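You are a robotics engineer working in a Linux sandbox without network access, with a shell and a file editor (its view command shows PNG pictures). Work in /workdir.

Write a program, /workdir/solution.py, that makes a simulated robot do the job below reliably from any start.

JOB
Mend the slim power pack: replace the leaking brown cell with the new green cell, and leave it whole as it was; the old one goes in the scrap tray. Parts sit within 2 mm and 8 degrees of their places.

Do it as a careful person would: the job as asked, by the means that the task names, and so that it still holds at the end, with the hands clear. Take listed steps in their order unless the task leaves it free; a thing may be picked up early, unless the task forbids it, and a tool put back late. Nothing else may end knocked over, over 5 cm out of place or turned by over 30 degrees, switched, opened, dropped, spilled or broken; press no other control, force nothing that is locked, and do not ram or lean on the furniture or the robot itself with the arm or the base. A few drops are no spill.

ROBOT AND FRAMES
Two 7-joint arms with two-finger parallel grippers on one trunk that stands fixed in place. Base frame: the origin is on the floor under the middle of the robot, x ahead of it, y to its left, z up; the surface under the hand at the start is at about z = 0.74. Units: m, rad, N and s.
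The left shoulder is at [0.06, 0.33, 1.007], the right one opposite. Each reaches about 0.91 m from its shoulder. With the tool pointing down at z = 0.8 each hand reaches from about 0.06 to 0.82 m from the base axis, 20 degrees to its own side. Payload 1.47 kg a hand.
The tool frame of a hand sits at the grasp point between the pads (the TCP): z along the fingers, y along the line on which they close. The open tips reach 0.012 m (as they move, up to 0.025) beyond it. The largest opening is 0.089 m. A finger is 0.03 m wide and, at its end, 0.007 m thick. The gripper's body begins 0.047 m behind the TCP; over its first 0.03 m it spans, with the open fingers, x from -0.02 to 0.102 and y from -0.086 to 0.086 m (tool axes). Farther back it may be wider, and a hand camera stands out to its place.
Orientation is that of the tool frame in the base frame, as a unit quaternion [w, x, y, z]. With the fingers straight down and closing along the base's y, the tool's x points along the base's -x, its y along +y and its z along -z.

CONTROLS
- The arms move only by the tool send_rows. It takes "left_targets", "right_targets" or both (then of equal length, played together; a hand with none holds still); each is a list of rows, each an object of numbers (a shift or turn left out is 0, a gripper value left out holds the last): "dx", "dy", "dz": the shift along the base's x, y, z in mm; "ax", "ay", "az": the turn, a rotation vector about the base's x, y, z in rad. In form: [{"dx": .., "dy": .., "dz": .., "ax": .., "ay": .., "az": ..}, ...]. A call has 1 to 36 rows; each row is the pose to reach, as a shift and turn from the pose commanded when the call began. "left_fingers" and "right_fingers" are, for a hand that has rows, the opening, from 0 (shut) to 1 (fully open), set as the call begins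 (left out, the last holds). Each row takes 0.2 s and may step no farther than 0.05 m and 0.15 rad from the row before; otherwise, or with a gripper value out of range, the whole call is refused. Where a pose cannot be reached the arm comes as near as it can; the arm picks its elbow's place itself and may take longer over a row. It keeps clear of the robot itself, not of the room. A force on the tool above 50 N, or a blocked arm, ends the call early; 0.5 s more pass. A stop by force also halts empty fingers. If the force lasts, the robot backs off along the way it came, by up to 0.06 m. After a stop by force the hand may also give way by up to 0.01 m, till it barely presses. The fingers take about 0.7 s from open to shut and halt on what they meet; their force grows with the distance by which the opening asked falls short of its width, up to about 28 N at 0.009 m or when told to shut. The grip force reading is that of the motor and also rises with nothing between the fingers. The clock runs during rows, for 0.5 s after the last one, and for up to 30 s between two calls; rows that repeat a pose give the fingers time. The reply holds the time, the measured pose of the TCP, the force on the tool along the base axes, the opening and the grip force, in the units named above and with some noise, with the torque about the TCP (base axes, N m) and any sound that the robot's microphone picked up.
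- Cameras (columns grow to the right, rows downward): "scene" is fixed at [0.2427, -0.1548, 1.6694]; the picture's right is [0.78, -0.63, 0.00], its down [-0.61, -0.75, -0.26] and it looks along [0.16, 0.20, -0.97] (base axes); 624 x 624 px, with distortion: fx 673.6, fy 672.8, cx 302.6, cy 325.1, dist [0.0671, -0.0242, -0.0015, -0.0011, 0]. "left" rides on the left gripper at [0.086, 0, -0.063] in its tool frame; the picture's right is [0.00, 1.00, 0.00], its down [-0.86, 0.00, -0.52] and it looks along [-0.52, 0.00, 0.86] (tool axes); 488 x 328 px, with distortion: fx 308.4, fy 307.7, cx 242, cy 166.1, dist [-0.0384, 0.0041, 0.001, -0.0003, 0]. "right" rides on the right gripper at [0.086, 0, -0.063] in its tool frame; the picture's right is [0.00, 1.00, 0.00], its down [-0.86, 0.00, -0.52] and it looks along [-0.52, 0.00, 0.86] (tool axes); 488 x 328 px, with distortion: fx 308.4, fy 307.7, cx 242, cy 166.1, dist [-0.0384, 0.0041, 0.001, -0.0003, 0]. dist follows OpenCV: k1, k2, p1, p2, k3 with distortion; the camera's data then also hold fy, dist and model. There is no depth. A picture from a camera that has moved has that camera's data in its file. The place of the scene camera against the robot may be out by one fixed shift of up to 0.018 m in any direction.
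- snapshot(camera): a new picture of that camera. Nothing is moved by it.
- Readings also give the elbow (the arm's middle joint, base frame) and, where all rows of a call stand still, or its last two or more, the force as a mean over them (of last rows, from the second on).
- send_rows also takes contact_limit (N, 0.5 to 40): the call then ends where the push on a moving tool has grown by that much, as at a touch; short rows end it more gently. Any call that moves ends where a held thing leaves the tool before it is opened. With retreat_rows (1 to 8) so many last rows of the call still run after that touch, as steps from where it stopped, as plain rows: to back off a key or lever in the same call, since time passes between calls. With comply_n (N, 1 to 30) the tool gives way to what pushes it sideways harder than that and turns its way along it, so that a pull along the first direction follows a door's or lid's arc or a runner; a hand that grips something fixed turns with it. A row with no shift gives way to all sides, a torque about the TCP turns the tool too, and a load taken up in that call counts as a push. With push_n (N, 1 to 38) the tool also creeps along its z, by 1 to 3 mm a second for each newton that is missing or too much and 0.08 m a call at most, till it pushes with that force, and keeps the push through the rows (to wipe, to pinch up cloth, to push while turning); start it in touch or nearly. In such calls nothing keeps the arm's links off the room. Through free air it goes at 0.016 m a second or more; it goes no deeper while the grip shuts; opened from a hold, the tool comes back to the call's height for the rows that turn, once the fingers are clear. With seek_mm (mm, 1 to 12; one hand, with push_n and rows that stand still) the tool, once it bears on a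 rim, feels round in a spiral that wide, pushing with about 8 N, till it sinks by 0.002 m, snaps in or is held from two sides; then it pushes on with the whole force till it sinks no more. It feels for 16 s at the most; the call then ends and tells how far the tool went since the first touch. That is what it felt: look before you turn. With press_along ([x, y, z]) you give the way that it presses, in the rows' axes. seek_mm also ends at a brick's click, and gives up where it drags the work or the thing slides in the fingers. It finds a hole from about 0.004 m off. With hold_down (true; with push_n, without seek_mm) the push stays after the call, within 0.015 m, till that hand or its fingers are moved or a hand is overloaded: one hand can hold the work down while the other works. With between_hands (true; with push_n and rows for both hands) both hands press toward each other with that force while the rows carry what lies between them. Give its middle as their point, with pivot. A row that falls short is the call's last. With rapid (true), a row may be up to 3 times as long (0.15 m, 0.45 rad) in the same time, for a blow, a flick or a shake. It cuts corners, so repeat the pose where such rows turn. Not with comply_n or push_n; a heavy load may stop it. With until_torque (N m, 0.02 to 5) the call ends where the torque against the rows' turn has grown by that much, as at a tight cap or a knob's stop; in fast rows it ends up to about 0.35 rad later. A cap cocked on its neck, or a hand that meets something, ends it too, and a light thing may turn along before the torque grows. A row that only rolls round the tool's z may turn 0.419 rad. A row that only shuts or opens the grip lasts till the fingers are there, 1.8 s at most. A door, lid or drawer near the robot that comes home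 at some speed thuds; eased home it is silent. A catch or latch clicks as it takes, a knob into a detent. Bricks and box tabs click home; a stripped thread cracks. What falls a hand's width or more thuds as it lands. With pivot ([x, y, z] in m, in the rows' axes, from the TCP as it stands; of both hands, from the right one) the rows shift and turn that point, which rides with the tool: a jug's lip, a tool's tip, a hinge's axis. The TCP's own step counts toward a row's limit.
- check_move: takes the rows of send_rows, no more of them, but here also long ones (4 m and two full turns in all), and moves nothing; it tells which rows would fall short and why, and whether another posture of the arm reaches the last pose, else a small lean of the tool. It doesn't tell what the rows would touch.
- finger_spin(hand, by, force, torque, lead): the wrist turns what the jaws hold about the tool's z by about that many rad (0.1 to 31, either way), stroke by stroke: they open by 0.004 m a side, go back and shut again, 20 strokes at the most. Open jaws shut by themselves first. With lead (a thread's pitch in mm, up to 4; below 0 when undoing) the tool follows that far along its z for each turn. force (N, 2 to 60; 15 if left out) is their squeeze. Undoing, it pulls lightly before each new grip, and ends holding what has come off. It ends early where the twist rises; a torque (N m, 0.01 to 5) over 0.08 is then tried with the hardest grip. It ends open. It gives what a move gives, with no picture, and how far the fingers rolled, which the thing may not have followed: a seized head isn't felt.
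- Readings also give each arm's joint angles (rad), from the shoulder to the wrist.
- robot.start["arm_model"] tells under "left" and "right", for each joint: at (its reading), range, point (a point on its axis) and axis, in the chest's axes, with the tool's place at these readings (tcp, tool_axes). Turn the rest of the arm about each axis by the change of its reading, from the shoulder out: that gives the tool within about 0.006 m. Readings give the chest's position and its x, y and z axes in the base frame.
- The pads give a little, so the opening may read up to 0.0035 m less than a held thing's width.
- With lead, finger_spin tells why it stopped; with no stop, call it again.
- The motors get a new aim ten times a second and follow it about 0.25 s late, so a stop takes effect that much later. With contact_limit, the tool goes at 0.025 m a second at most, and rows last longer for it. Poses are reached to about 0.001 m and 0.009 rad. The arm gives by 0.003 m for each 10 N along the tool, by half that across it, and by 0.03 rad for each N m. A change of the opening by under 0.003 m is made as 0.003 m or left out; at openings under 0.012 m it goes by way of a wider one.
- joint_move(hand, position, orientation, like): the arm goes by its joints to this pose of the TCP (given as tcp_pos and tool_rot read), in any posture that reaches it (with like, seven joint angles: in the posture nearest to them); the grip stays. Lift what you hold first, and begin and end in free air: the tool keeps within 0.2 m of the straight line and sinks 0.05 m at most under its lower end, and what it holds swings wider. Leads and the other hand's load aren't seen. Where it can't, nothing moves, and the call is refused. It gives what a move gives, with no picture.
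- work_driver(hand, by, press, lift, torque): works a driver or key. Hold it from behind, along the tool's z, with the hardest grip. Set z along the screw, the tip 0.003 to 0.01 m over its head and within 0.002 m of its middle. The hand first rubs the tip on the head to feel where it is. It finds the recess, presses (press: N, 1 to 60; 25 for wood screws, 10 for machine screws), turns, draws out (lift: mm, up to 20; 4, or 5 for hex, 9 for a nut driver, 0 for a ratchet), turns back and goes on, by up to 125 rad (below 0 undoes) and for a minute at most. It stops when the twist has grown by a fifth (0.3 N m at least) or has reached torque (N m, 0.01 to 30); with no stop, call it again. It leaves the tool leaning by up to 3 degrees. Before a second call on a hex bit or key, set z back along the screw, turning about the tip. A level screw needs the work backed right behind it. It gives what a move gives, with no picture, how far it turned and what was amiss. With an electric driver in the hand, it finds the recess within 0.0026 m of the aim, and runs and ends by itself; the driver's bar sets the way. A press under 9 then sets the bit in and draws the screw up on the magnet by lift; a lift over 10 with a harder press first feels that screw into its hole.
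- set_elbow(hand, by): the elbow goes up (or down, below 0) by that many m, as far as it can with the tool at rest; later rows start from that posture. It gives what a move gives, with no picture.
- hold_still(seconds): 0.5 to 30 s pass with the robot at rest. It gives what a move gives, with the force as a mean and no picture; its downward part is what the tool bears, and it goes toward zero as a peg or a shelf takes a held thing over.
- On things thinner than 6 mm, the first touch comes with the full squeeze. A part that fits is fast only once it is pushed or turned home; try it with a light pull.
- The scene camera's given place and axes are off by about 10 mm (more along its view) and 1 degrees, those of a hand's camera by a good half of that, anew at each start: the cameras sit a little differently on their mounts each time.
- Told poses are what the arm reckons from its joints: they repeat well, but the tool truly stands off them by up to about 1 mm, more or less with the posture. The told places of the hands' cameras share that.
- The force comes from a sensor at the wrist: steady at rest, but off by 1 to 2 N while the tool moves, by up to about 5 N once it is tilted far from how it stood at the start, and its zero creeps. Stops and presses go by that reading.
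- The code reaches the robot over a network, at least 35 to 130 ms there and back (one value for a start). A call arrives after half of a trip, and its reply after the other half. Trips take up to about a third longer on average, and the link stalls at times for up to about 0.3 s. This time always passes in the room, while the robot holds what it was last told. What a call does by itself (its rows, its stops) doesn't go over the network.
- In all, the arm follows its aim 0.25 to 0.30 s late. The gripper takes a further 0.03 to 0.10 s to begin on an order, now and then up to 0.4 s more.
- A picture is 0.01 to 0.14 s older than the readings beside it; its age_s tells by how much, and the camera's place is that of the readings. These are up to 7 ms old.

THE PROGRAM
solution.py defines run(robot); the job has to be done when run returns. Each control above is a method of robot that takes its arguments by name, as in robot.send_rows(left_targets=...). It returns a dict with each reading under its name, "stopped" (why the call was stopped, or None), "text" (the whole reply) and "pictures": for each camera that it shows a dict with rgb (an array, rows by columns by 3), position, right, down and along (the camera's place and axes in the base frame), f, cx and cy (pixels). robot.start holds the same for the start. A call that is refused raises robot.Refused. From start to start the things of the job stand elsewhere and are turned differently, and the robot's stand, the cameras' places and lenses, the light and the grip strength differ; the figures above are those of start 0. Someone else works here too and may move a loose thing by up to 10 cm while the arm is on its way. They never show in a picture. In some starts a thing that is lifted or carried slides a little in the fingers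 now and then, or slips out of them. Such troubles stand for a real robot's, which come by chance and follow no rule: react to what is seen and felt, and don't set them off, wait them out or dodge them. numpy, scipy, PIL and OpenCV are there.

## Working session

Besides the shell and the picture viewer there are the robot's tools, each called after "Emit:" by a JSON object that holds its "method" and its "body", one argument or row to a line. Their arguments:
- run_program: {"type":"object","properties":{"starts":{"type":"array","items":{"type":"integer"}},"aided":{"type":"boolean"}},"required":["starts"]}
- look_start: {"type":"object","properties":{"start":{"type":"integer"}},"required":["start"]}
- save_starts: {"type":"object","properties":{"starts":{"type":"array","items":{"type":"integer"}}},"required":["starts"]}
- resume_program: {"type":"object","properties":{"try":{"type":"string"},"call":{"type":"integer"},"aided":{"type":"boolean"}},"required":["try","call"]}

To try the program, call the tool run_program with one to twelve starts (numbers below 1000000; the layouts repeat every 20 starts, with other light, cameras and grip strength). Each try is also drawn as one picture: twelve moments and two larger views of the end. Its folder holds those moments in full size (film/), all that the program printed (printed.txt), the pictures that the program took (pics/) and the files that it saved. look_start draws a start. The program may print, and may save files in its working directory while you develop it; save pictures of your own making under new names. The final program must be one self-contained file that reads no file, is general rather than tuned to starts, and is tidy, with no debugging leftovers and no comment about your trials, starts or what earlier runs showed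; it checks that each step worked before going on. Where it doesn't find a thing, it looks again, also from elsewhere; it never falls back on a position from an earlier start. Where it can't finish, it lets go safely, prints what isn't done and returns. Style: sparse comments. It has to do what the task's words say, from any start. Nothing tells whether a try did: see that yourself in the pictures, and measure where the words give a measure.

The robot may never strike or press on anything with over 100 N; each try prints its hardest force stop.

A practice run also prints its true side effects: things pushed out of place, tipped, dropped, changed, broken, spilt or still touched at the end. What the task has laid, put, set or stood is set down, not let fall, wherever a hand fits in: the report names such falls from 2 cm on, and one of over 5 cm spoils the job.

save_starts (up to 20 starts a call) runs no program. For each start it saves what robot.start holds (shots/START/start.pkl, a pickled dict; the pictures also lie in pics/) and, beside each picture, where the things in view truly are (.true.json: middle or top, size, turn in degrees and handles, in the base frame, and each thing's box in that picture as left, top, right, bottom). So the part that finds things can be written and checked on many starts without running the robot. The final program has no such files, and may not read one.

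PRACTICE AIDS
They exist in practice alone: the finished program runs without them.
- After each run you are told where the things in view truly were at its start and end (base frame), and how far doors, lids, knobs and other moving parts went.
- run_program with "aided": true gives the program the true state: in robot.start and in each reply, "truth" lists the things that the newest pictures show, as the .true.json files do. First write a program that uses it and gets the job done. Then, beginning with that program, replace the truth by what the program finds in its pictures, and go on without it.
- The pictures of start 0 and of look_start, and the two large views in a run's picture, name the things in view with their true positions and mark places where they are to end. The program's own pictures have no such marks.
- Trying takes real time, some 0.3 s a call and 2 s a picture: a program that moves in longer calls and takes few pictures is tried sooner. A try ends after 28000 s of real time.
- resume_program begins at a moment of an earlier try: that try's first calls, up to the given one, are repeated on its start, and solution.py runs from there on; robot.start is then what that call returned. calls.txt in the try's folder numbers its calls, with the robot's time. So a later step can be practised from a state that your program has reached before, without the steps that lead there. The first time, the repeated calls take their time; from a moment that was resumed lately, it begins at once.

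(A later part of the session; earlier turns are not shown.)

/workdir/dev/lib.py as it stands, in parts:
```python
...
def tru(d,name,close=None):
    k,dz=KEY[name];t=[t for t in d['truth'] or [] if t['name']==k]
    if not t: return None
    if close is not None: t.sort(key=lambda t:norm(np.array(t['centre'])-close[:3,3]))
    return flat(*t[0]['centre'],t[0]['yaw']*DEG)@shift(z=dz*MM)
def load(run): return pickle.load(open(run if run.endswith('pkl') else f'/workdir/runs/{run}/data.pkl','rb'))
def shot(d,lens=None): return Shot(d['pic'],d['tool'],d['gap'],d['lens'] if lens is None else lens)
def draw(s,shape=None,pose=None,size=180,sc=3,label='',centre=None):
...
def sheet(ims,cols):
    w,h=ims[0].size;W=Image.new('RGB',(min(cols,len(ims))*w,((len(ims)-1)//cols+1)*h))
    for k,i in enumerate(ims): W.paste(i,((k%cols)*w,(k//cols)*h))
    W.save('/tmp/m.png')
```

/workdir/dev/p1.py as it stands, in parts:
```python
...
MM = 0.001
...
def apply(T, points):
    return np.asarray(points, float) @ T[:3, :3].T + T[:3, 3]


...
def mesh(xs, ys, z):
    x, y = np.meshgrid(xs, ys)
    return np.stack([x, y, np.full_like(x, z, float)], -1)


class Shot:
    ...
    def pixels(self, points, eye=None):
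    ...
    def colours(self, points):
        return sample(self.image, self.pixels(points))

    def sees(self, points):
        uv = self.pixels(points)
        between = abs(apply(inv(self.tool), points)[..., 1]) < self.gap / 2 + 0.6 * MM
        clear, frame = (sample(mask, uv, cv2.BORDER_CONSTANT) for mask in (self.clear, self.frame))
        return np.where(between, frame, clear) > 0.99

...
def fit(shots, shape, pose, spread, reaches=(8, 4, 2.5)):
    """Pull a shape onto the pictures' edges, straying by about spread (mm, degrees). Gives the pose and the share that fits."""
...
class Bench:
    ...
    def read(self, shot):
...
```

Emit:
{"method": "run_program", "body": {
  "starts": [1,2,5,7],
  "aided": true
}}

```text
start 1: the program ran to its end; ended at 484 s after 376 calls; force stops 0; side effects: none; picture: runs/018_start1/film.png
truly, at the start (base frame, m): slim power pack middle [0.523, -0.052, 0.753], turned -70.0 degrees; green cell middle [0.454, 0.053, 0.748], turned 158.0 degrees; cell cover middle [0.517, -0.036, 0.757], turned -70.0 degrees; w scrap top [0.475, -0.24, 0.744], turned -90.0 degrees; cell rest middle [0.475, 0.2, 0.75], turned -90.0 degrees; scrap tray middle [0.475, -0.24, 0.755], turned -90.0 degrees; black charging insert middle [0.425, 0.455, 0.756], turned -107.0 degrees; leaflet middle [0.733, -0.064, 0.873], turned -102.0 degrees; brass thumb nut middle [0.535, 0.468, 0.755], turned 90.0 degrees; nut board middle [0.535, 0.495, 0.747], turned -90.0 degrees; ink refill middle [0.455, -0.55, 0.797], turned -90.0 degrees
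truly, at the end (base frame, m): slim power pack middle [0.533, -0.061, 0.753], turned -68.0 degrees; cell cover middle [0.527, -0.045, 0.758], turned -68.0 degrees; leaking brown cell middle [0.486, -0.239, 0.752], turned -92.0 degrees; w scrap top [0.475, -0.24, 0.744], turned -90.0 degrees; leaflet middle [0.733, -0.064, 0.873], turned -102.0 degrees; scrap tray middle [0.475, -0.24, 0.755], turned -90.0 degrees; ink refill middle [0.455, -0.55, 0.797], turned -90.0 degrees; cell rest middle [0.475, 0.2, 0.75], turned -90.0 degrees; refill board middle [0.455, -0.58, 0.757], turned -90.0 degrees; refill spring middle [0.455, -0.61, 0.754], turned -90.0 degrees
TROUBLE the right hand was stopped on its way  140.1
TROUBLE the right hand was stopped on its way  141.9
TROUBLE the old cell does not show in the tray  164.8
TROUBLE the cover did not snap in  309.1
TROUBLE the pack has moved  327.5
TROUBLE the cover did not snap in  366.0
TROUBLE the cover did not snap in  388.9
TROUBLE the cover did not snap in  411.7
TROUBLE the cover did not snap in  434.7
TROUBLE the cover did not snap in  457.8
TROUBLE the cover did not snap in  480.9
Stopped because the cover did not snap in. Not done: put the cover back.

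start 2: the program ran to its end; ended at 275 s after 273 calls; force stops 4, the hardest at 66 N; side effects: none; picture: runs/018_start2/film.png
truly, at the start (base frame, m): slim power pack middle [0.552, -0.049, 0.753], turned -56.0 degrees; green cell middle [0.556, -0.163, 0.748], turned 97.0 degrees; cell cover middle [0.542, -0.034, 0.757], turned -56.0 degrees; w scrap top [0.575, -0.29, 0.744], turned -90.0 degrees; cell rest middle [0.575, 0.15, 0.75], turned -90.0 degrees; leaflet middle [0.788, -0.079, 0.873], turned -99.0 degrees; scrap tray middle [0.575, -0.29, 0.755], turned -90.0 degrees
truly, at the end (base frame, m): slim power pack middle [0.552, -0.048, 0.753], turned -56.0 degrees; cell clamp middle [0.616, 0.019, 0.746], turned -56.0 degrees; green cell middle [0.554, -0.028, 0.752], turned -56.0 degrees; green cell middle [0.556, -0.163, 0.748], turned 97.0 degrees; cell cover middle [0.459, -0.088, 0.75], turned -56.0 degrees; leaking brown cell middle [0.574, -0.29, 0.752], turned -89.0 degrees; w scrap top [0.575, -0.29, 0.744], turned -90.0 degrees; scrap tray middle [0.575, -0.29, 0.755], turned -90.0 degrees; leaflet middle [0.788, -0.079, 0.873], turned -99.0 degrees; cell rest middle [0.575, 0.15, 0.75], turned -90.0 degrees
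TROUBLE the right hand was stopped on its way  139.1
TROUBLE the right hand was stopped on its way  140.4
TROUBLE the right hand was stopped on its way  141.8
TROUBLE the old cell came down on something  162.3
TROUBLE the old cell does not show in the tray  178.4
TROUBLE the old cell was not found  207.6
TROUBLE the old cell was not found  239.7
TROUBLE the old cell was not found  271.3
Stopped because the old cell was not found. Not done: put the old cell in the scrap tray; fit the new cell; put the clamp back; put the cover back.

start 5: the program ran to its end; ended at 321 s after 245 calls; force stops 2, the hardest at 55 N; side effects: none; picture: runs/018_start5/film.png
truly, at the start (base frame, m): slim power pack middle [0.594, -0.083, 0.753], turned -62.0 degrees; green cell middle [0.478, 0.274, 0.748], turned 180.0 degrees; cell cover middle [0.586, -0.068, 0.757], turned -62.0 degrees; w scrap top [0.461, 0.065, 0.744], turned -25.0 degrees; scrap tray middle [0.461, 0.065, 0.755], turned -25.0 degrees; cell rest middle [0.525, 0.2, 0.75], turned -90.0 degrees; leaflet middle [0.804, -0.048, 0.873], turned -84.0 degrees
truly, at the end (base frame, m): slim power pack middle [0.599, -0.086, 0.753], turned -62.0 degrees; cell cover middle [0.59, -0.07, 0.758], turned -62.0 degrees; leaking brown cell middle [0.46, 0.064, 0.752], turned -25.0 degrees; w scrap top [0.461, 0.065, 0.744], turned -25.0 degrees; leaflet middle [0.804, -0.048, 0.873], turned -84.0 degrees; scrap tray middle [0.461, 0.065, 0.755], turned -25.0 degrees; cell rest middle [0.525, 0.2, 0.75], turned -90.0 degrees
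TROUBLE the right hand was stopped on its way  133.5
TROUBLE the right hand was stopped on its way  135.2
TROUBLE the old cell came down on something  154.5
The pack is mended and the old cell is in the scrap tray.

start 7: the program ran to its end; ended at 148 s after 137 calls; force stops 0; side effects: w bank cell old is still touched; picture: runs/018_start7/film.png
truly, at the start (base frame, m): slim power pack middle [0.51, 0.17, 0.753], turned -97.0 degrees; green cell middle [0.482, 0.308, 0.748], turned -102.0 degrees; cell cover middle [0.512, 0.187, 0.757], turned -97.0 degrees; w scrap top [0.361, 0.011, 0.744], turned -63.0 degrees; leaflet middle [0.689, -0.008, 0.873], turned -86.0 degrees; scrap tray middle [0.361, 0.011, 0.755], turned -63.0 degrees; brass thumb nut middle [0.485, 0.568, 0.755], turned 90.0 degrees; cell rest middle [0.425, 0.3, 0.75], turned -90.0 degrees; nut board middle [0.485, 0.595, 0.747], turned -90.0 degrees; brass thumb nut middle [0.485, 0.622, 0.755], turned 90.0 degrees
truly, at the end (base frame, m): slim power pack middle [0.51, 0.17, 0.753], turned -97.0 degrees; cell clamp middle [0.556, 0.285, 0.746], turned -98.0 degrees; green cell middle [0.525, 0.184, 0.752], turned -97.0 degrees; green cell middle [0.482, 0.308, 0.748], turned -102.0 degrees; cell cover middle [0.41, 0.173, 0.75], turned -97.0 degrees; leaking brown cell middle [0.506, 0.189, 0.794], turned -97.0 degrees; w scrap top [0.361, 0.011, 0.744], turned -63.0 degrees; cell rest middle [0.425, 0.3, 0.75], turned -90.0 degrees; scrap tray middle [0.361, 0.011, 0.755], turned -63.0 degrees; leaflet middle [0.689, -0.008, 0.873], turned -86.0 degrees
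TROUBLE the place is out of the right hand's reach  141.4
TROUBLE the place is out of the right hand's reach  144.0
TROUBLE the place is out of the right hand's reach  146.5
TROUBLE the place is out of the right hand's reach  146.5
TROUBLE the place is out of the right hand's reach  146.5
TROUBLE the place is out of the right hand's reach  146.5
TROUBLE the place is out of the right hand's reach  146.5
TROUBLE the place is out of the right hand's reach  146.5
Stopped because the place is out of the right hand's reach. Not done: put the old cell in the scrap tray; fit the new cell; put the clamp back; put the cover back.
TROUBLE the place is out of the right hand's reach  146.5
TROUBLE the place is out of the right hand's reach  146.5
TROUBLE the place is out of the right hand's reach  146.5
TROUBLE the place is out of the right hand's reach  146.5
TROUBLE the place is out of the right hand's reach  146.5
TROUBLE the place is out of the right hand's reach  146.5
TROUBLE the place is out of the right hand's reach  146.5
TROUBLE the place is out of the right hand's reach  146.5
```

```bash
cd /workdir; grep -B3 -A22 -m1 "right hand was stopped" runs/018_start1/log.txt | cut -c1-230; echo; grep -B2 -A14 -m1 "right hand was stopped" runs/018_start2/log.txt | cut -c1-200; echo; grep -B6 -m1 "right hand's reach" runs/018_start7/log.txt | cut -c1-200; ls runs/018_start{1,2,5}/film | tr '\n' ' '
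```

```text
  held old cell [0.8 -0.3 -0.0 -0.0 0.1 0.7] 65.3 wide [0.3 -0.4 0.1 0.0 4.2 0.7] 62.7 err [0.1, 0.4, -0.5, 0.4] tilt 0
 stop right out of reach [-20.2 -11.3 -10.1]
 stop right the arm was blocked (hand on the other arm); the commanded pose is now the measured one [0.4 2.0 0.6]
TROUBLE the right hand was stopped on its way [('slim power pack', [0.523, -0.052, 0.754], -69.0, 0), ('green cell', [0.529, -0.032, 0.752], -69.0, 0), ('green cell', [0.454, 0.053, 0.748], 158.0, 0), ('cell cover', [0.423, -0.068
 stop right the arm was blocked (hand on the other arm); the commanded pose is now the measured one [-2.5 4.0 14.2]
TROUBLE the right hand was stopped on its way [('slim power pack', [0.523, -0.052, 0.754], -69.0, 0), ('green cell', [0.529, -0.032, 0.752], -69.0, 0), ('green cell', [0.454, 0.053, 0.748], 158.0, 0), ('cell cover', [0.423, -0.068
 miss right [17.4 3.5 37.0 1.8 3.2 0.3]
 miss left [22.4 -22.9 -34.2 -0.9 8.3 -0.3]
#20 lifted t 147.7 gap 16.1
  held old cell [0.9 -0.3 -0.0 -0.0 0.1 0.5] 52.1 wide [0.9 -0.2 -2.2 -0.0 -0.7 0.4] 55.3 err [0.0, -0.1, -0.3, 0.1] tilt 8
 miss left [10.2 -14.1 -25.6 -0.5 5.0 -0.3]
#21 tray t 150.8 gap 16.1
  held old cell [0.9 0.4 0.0 0.0 0.0 1.2] 28.7 wide [-0.1 0.7 2.4 0.0 9.0 0.4] 38.2 err [0.0, 1.1, -0.1, 0.7] tilt 5
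  tray [0.7 -0.7 -0.1] 100.0 err [-0.2, 0.2, -0.3, 179.8] tilt 0
 miss left [6.1 -9.4 -16.3 -0.7 3.5 -0.2]
 miss left [4.0 -6.0 -10.5 -0.3 2.0 -0.0]
 miss left [2.7 -3.8 -7.2 0.0 1.7 0.1]
set down old cell 5.6
 miss left [1.5 -2.6 -4.2 -0.3 0.7 -0.2]
 miss left [2.2 -2.7 -4.9 -0.4 0.8 -0.0]
no route [0, 1, 0] left hand would fall short: row 5, 6, 7 (row 5: the arm is stretched; short by 0.008 m and 0.401 rad; no clear posture reaches the
no route [0, 0, 1, 0, 0] left hand would fall short: row 6, 7, 8, 9 (row 6: the arm is stretched; short by 0.003 m and 0.07 rad; no clear posture reaches t
 miss left [0.9 -1.7 -2.9 -0.1 0.5 -0.4]
#22 in tray t 164.8 gap 88.3
  tray [-0.2 0.0 0.4] 100.0 err [0.0, 0.2, -1.0, -179.8] tilt 0
  scrapped 44.7 True err [-10.6, -0.1, 0.6, 179.7] tilt 56

 stop right the force on the tool passed its limit at 50 N (the readings are from after the stop) (hand on  [-0.3 0.0 -0.3]
 stop right the force on the tool passed its limit at 58 N (the readings are from after the stop) (hand on  [-0.9 -4.3 -4.3]
TROUBLE the right hand was stopped on its way [('slim power pack', [0.552, -0.048, 0.753], -56.0, 0), ('cell clamp', [0.616, 0.019, 0.746], -56.0, 0), ('green cell', [0.554, -0.028, 0.752], -56.0, 0),
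 stop right the force on the tool passed its limit at 66 N (the readings are from after the stop) (hand on  [1.8 -3.6 -3.9]
TROUBLE the right hand was stopped on its way [('slim power pack', [0.552, -0.048, 0.753], -56.0, 0), ('cell clamp', [0.616, 0.019, 0.746], -56.0, 0), ('green cell', [0.554, -0.028, 0.752], -56.0, 0),
 stop right the force on the tool passed its limit at 50 N (the readings are from after the stop); the comm [-0.4 6.3 13.2]
TROUBLE the right hand was stopped on its way [('slim power pack', [0.552, -0.048, 0.753], -56.0, 0), ('cell clamp', [0.616, 0.019, 0.746], -56.0, 0), ('green cell', [0.554, -0.028, 0.752], -56.0, 0),
 miss right [9.9 1.0 9.7 1.0 0.9 0.2]
 miss left [72.8 -27.2 -77.0 1.5 14.7 0.2]
#20 lifted t 147.1 gap 16.0
  held old cell [0.7 -0.2 -0.1 -0.0 0.0 -0.1] 58.9 wide [1.1 -0.5 -3.2 -0.0 -3.4 0.3] 66.0 err [-0.1, 0.5, 0.2, -0.3] tilt 14
 miss left [36.5 -23.8 -56.0 0.9 9.4 -0.3]
#21 tray t 150.8 gap 16.0
  held old cell [0.7 -1.0 0.1 -0.0 0.0 -0.4] 54.5 wide [-0.4 -0.6 -3.5 0.0 7.6 0.7] 42.7 err [-0.4, -0.7, -0.1, -0.7] tilt 9
  tray [0.7 -0.9 0.2] 91.1 err [-1.0, 0.7, 0.0, -180.0] tilt 0
 miss left [23.9 -14.7 -37.0 0.8 6.3 0.1]
 miss left [15.9 -9.7 -24.0 0.7 4.1 0.0]

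   heard: pop
#19 lifted t 136.6 gap 15.9
  held old cell [0.4 0.4 0.0 0.0 0.0 0.2] 54.3 wide [0.1 0.6 1.5 -0.0 2.9 -0.2] 67.1 err [-0.2, 0.3, -0.7, 0.0] tilt 1
 stop right out of reach [-4.8 -4.5 -2.5]
no route [0, 0, 0] right hand would fall short: row 1 (row 1: joint 7 at its end (1 is at the shoulder); short by 0.15 m and 0.0 rad; another posture
no route [0, 0, 0, 0, 0] right hand would fall short: row 1, 2, 3, 4, 5, 6, 7 (row 1: joint 7 at its end (1 is at the shoulder); short by 0.15 m and 0.0 ra
TROUBLE the place is out of the right hand's reach [('slim power pack', [0.51, 0.17, 0.754], -97.0, 0), ('green cell', [0.525, 0.184, 0.752], -97.0, 0), ('green cell', [0.482, 0.308, 0.748], -102.0, 0
runs/018_start1/film: 00_0s.png 01_31s.png 02_53s.png 03_78s.png 04_101s.png 05_128s.png 06_172s.png 07_215s.png 08_267s.png 09_334s.png 10_412s.png 11_484s.png  runs/018_start2/film: 00_0s.png 01_20s.png 02_41s.png 03_60s.png 04_77s.png 05_96s.png 06_120s.png 07_146s.png 08_174s.png 09_205s.png 10_245s.png 11_275s.png  runs/018_start5/film: 00_0s.png 01_20s.png 02_51s.png 03_68s.png 04_86s.png 05_103s.png 06_132s.png 07_158s.png 08_190s.png 09_225s.png 10_279s.png 11_321s.png 
```

```bash
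cd /workdir; awk '/== fit the new cell/{f=1} f' runs/018_start1/log.txt | grep -v "^  pack\|^ stop" | cut -c1-175 | head -75;  awk '/== put the cover back/{f=1} f' runs/018_start5/log.txt | grep -E "set down|pressed|off seat|heard"
```

```text
== fit the new cell
#24 aside new cell t 171.9 gap 88.3
#25 above new cell t 173.6 gap 46.0
  pinpoint new cell share 91.7 z 0.5 tilt [-0.0 -0.9] err [0.5, -0.3, 0.6, 0.2] tilt 0
  off seat 107.2 -3.9 132.4
short 0.2
grip new cell 16.1 [0.9 0.5 -0.6] 27.8
#26 lifted t 185.6 gap 16.1
  held new cell [-0.1 0.1 0.0 0.0 -0.1 -0.1] 52.9 wide [-0.1 0.2 0.4 -0.0 -2.9 -0.1] 52.0 err [-0.2, -0.4, -0.5, 0.2] tilt 1
#27 line up new cell t 190.9 gap 16.1
  held new cell [-0.2 0.0 -0.1 -0.0 -0.0 0.1] 55.9 wide [0.0 0.0 -0.9 -0.0 -1.8 0.1] 56.9 err [0.2, -0.1, 0.3, -0.1] tilt 1
#28 line up new cell t 192.9 gap 16.1
  held new cell [-0.2 0.0 -0.1 -0.0 0.0 0.3] 51.0 wide [0.1 0.1 -2.1 -0.0 -2.6 0.1] 52.0 err [0.1, 0.2, 0.4, -0.1] tilt 1
set down new cell 5.5
#29 aside new cell t 203.8 gap 88.8
#30 above new cell t 205.5 gap 46.4
  pinpoint new cell share 100.0 z 10.2 tilt [-0.0 -2.4] err [0.3, -0.2, 0.3, 0.2] tilt 1
  off seat 0.7 6.2 2.4
   heard: snap
pressed [0.8 -0.9 0.7 0.4 0.2 -0.1] ['heard: snap']
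 miss left [-0.6 0.9 1.0 -0.2 -0.2 -0.1]
#31 aside new cell t 220.2 gap 88.8
#32 above new cell t 221.8 gap 45.6
  pinpoint new cell share 94.7 z 3.0 tilt [-0.0 0.5] err [0.3, -0.3, -1.0, 0.2] tilt 7
  off seat 0.4 -1.0 0.7
== put the clamp back
#33 aside clamp t 225.8 gap 88.8
#34 above clamp t 227.4 gap 70.1
  pinpoint clamp share 100.0 z 0.1 tilt [0.5 -0.0] err [-0.1, -0.3, -0.3, -0.0] tilt 0
  off seat 120.0 -12.7 0.7
short -0.5
grip clamp 40.0 [0.0 0.3 0.5] 27.3
#35 lifted t 239.2 gap 40.0
  held clamp [0.1 -0.2 -0.1 -0.0 0.2 0.2] 83.0 wide [-0.1 -0.1 -0.8 -0.0 1.4 0.2] 80.2 err [-0.1, -0.3, -0.2, 0.2] tilt 0
#36 line up clamp t 241.9 gap 40.0
  held clamp [0.2 -0.1 0.1 -0.0 0.5 0.2] 86.8 wide [0.1 -0.1 -0.3 -0.0 1.9 0.2] 86.8 err [0.5, -0.0, -0.4, -0.3] tilt 0
#37 line up clamp t 243.7 gap 40.0
  held clamp [0.0 -0.1 0.0 0.0 0.3 0.2] 86.8 wide [-0.1 -0.1 -0.7 0.0 1.5 0.2] 86.8 err [0.3, -0.1, -0.6, -0.3] tilt 0
set down clamp 0.0
#38 aside clamp t 254.4 gap 88.8
#39 above clamp t 256.1 gap 70.1
  pinpoint clamp share 100.0 z 13.3 tilt [1.0 0.1] err [-0.3, -0.1, 0.9, -0.4] tilt 1
  off seat 0.4 0.6 1.0
== put the cover back
#40 aside cover t 259.1 gap 88.8
#41 above cover t 260.8 gap 84.0
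  pinpoint cover share 84.1 z 0.0 tilt [0.4 -1.2] err [0.8, 0.1, 0.1, -0.4] tilt 0
  off seat 100.1 -7.1 0.0
short 0.4
grip cover 54.0 [0.0 0.4 0.5] 27.6
#42 lifted t 273.3 gap 54.0
  held cover [-0.2 0.4 -0.4 -0.0 0.3 0.2] 65.3 wide [-0.2 0.5 -1.1 0.0 -0.7 0.1] 70.7 err [-0.2, 0.4, -0.3, -0.3] tilt 0
#43 line up cover t 275.7 gap 54.0
  held cover [0.8 0.4 -0.4 -0.0 0.3 0.3] 53.3 wide [0.8 0.5 -1.2 0.0 -0.8 0.0] 56.6 err [1.0, 0.3, -0.3, 0.8] tilt 0
#44 line up cover t 277.2 gap 54.0
  held cover [-0.2 0.4 -0.4 -0.0 0.2 0.2] 49.3 wide [3.6 0.5 -1.0 0.0 -0.6 0.1] 63.3 err [0.0, -0.1, -0.5, 0.7] tilt 0
set down cover 1.1
#45 aside cover t 288.8 gap 88.8
#46 above cover t 290.4 gap 84.0
  pinpoint cover share 81.4 z 8.9 tilt [0.8 -0.1] err [1.3, -0.1, 0.9, -0.2] tilt 0
  off seat 0.7 1.9 0.8
pressed [2.5 -2.0 -1.1 0.4 0.3 -0.1] []
pressed [4.3 -3.3 -0.8 0.6 0.6 -0.1] []
 miss left [-1.7 1.4 0.9 -0.0 -0.3 0.0]
#47 aside cover t 307.4 gap 88.8
#48 above cover t 309.1 gap 84.0
  pinpoint cover share 80.5 z 9.1 tilt [0.0 0.4] err [1.0, 0.2, 1.1, -0.3] tilt 0
  off seat 6.3 2.1 0.5
TROUBLE the cover did not snap in [('slim power pack', [0.528, -0.056, 0.753], -69.0, 0), ('green cell', [0.511, -0.046, 0.752], -70.0, 8), ('cell cover', [0.522, -0.04, 0.758
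#49 aside cover t 312.2 gap 88.8
#50 above cover t 313.9 gap 84.0
  pinpoint cover share 80.5 z 9.0 tilt [0.9 0.2] err [1.1, 0.1, 1.1, -0.2] tilt 0
  off seat 6.0 2.0 0.9
short 0.3
grip cover 54.0 [0.1 0.7 0.2] 27.7
  off seat 102.6 -7.4 0.5
set down cover 0.3
  off seat 0.7 1.0 3.3
pressed [1.6 -1.0 -0.8 0.3 0.3 -0.1] []
pressed [1.0 -0.5 -0.7 0.2 0.4 -0.1] []
  off seat 0.5 0.6 1.8
```

```bash
cd /workdir; cat > /tmp/t.py <<'EOF'
exec(open('/workdir/dev/lib.py').read())
ims=[]
for r in ['018_start1','018_start2','018_start5','017_start3','017_start6']:
    D=load(r)
    for i,d in enumerate(D):
        T=tru(d,'tray')
        if T is None or d['tag'] not in('in tray','survey','round'): continue
        s=shot(d,D[-1]['lens']);P=apply(T,mesh(np.arange(-50,51),np.arange(-35,36),-18).reshape(-1,3)*MM);v=s.sees(P)
        if v.mean()<0.8: continue
        r_,g,b=s.colours(P[v]).T;O=tru(d,'old');inside=O is not None and norm((O-T)[:2,3])<0.05
        print(r,i,d['tag'],inside,((g<0.75*np.median(g))&(b>0.52*g)).sum(),end=' | ')
        if d['tag']=='in tray': ims.append(draw(s,None,T,240,1.6,r))
    print()
for r in ['018_start1','017_start3']:
    D=load(r)
    for i,d in enumerate(D):
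        if d['tag'] in('aside cover','above cover') and len(ims)<12:
            s=shot(d);T=tru(d,'cover');p,sh=fit([s],cover_shape,T,(2,2,.3,.1,.1,2));ims.append(draw(s,cover_shape,p,280,240*1.6/280,'%d %.2f'%(i,sh),centre=s.pixels(p[:3,3]).clip(140,[400,188])))
sheet(ims,4)
EOF
python /tmp/t.py
```

```text
018_start1 3 survey False 4 | 018_start1 22 in tray True 587 | 018_start1 23 in tray True 554 | 
018_start2 3 survey False 0 | 018_start2 24 in tray True 499 | 018_start2 25 in tray True 516 | 018_start2 28 round True 422 | 018_start2 30 round True 403 | 018_start2 34 survey True 433 | 018_start2 35 in tray True 466 | 018_start2 38 round True 471 | 018_start2 40 round True 364 | 018_start2 44 survey True 423 | 018_start2 45 in tray True 456 | 018_start2 48 round True 422 | 018_start2 50 round True 412 | 018_start2 54 survey True 425 | 
018_start5 1 survey False 4 | 018_start5 2 survey False 6 | 018_start5 24 in tray True 381 | 
017_start3 2 survey False 17 | 017_start3 3 survey False 8 | 
017_start6 3 survey False 71 | 
```

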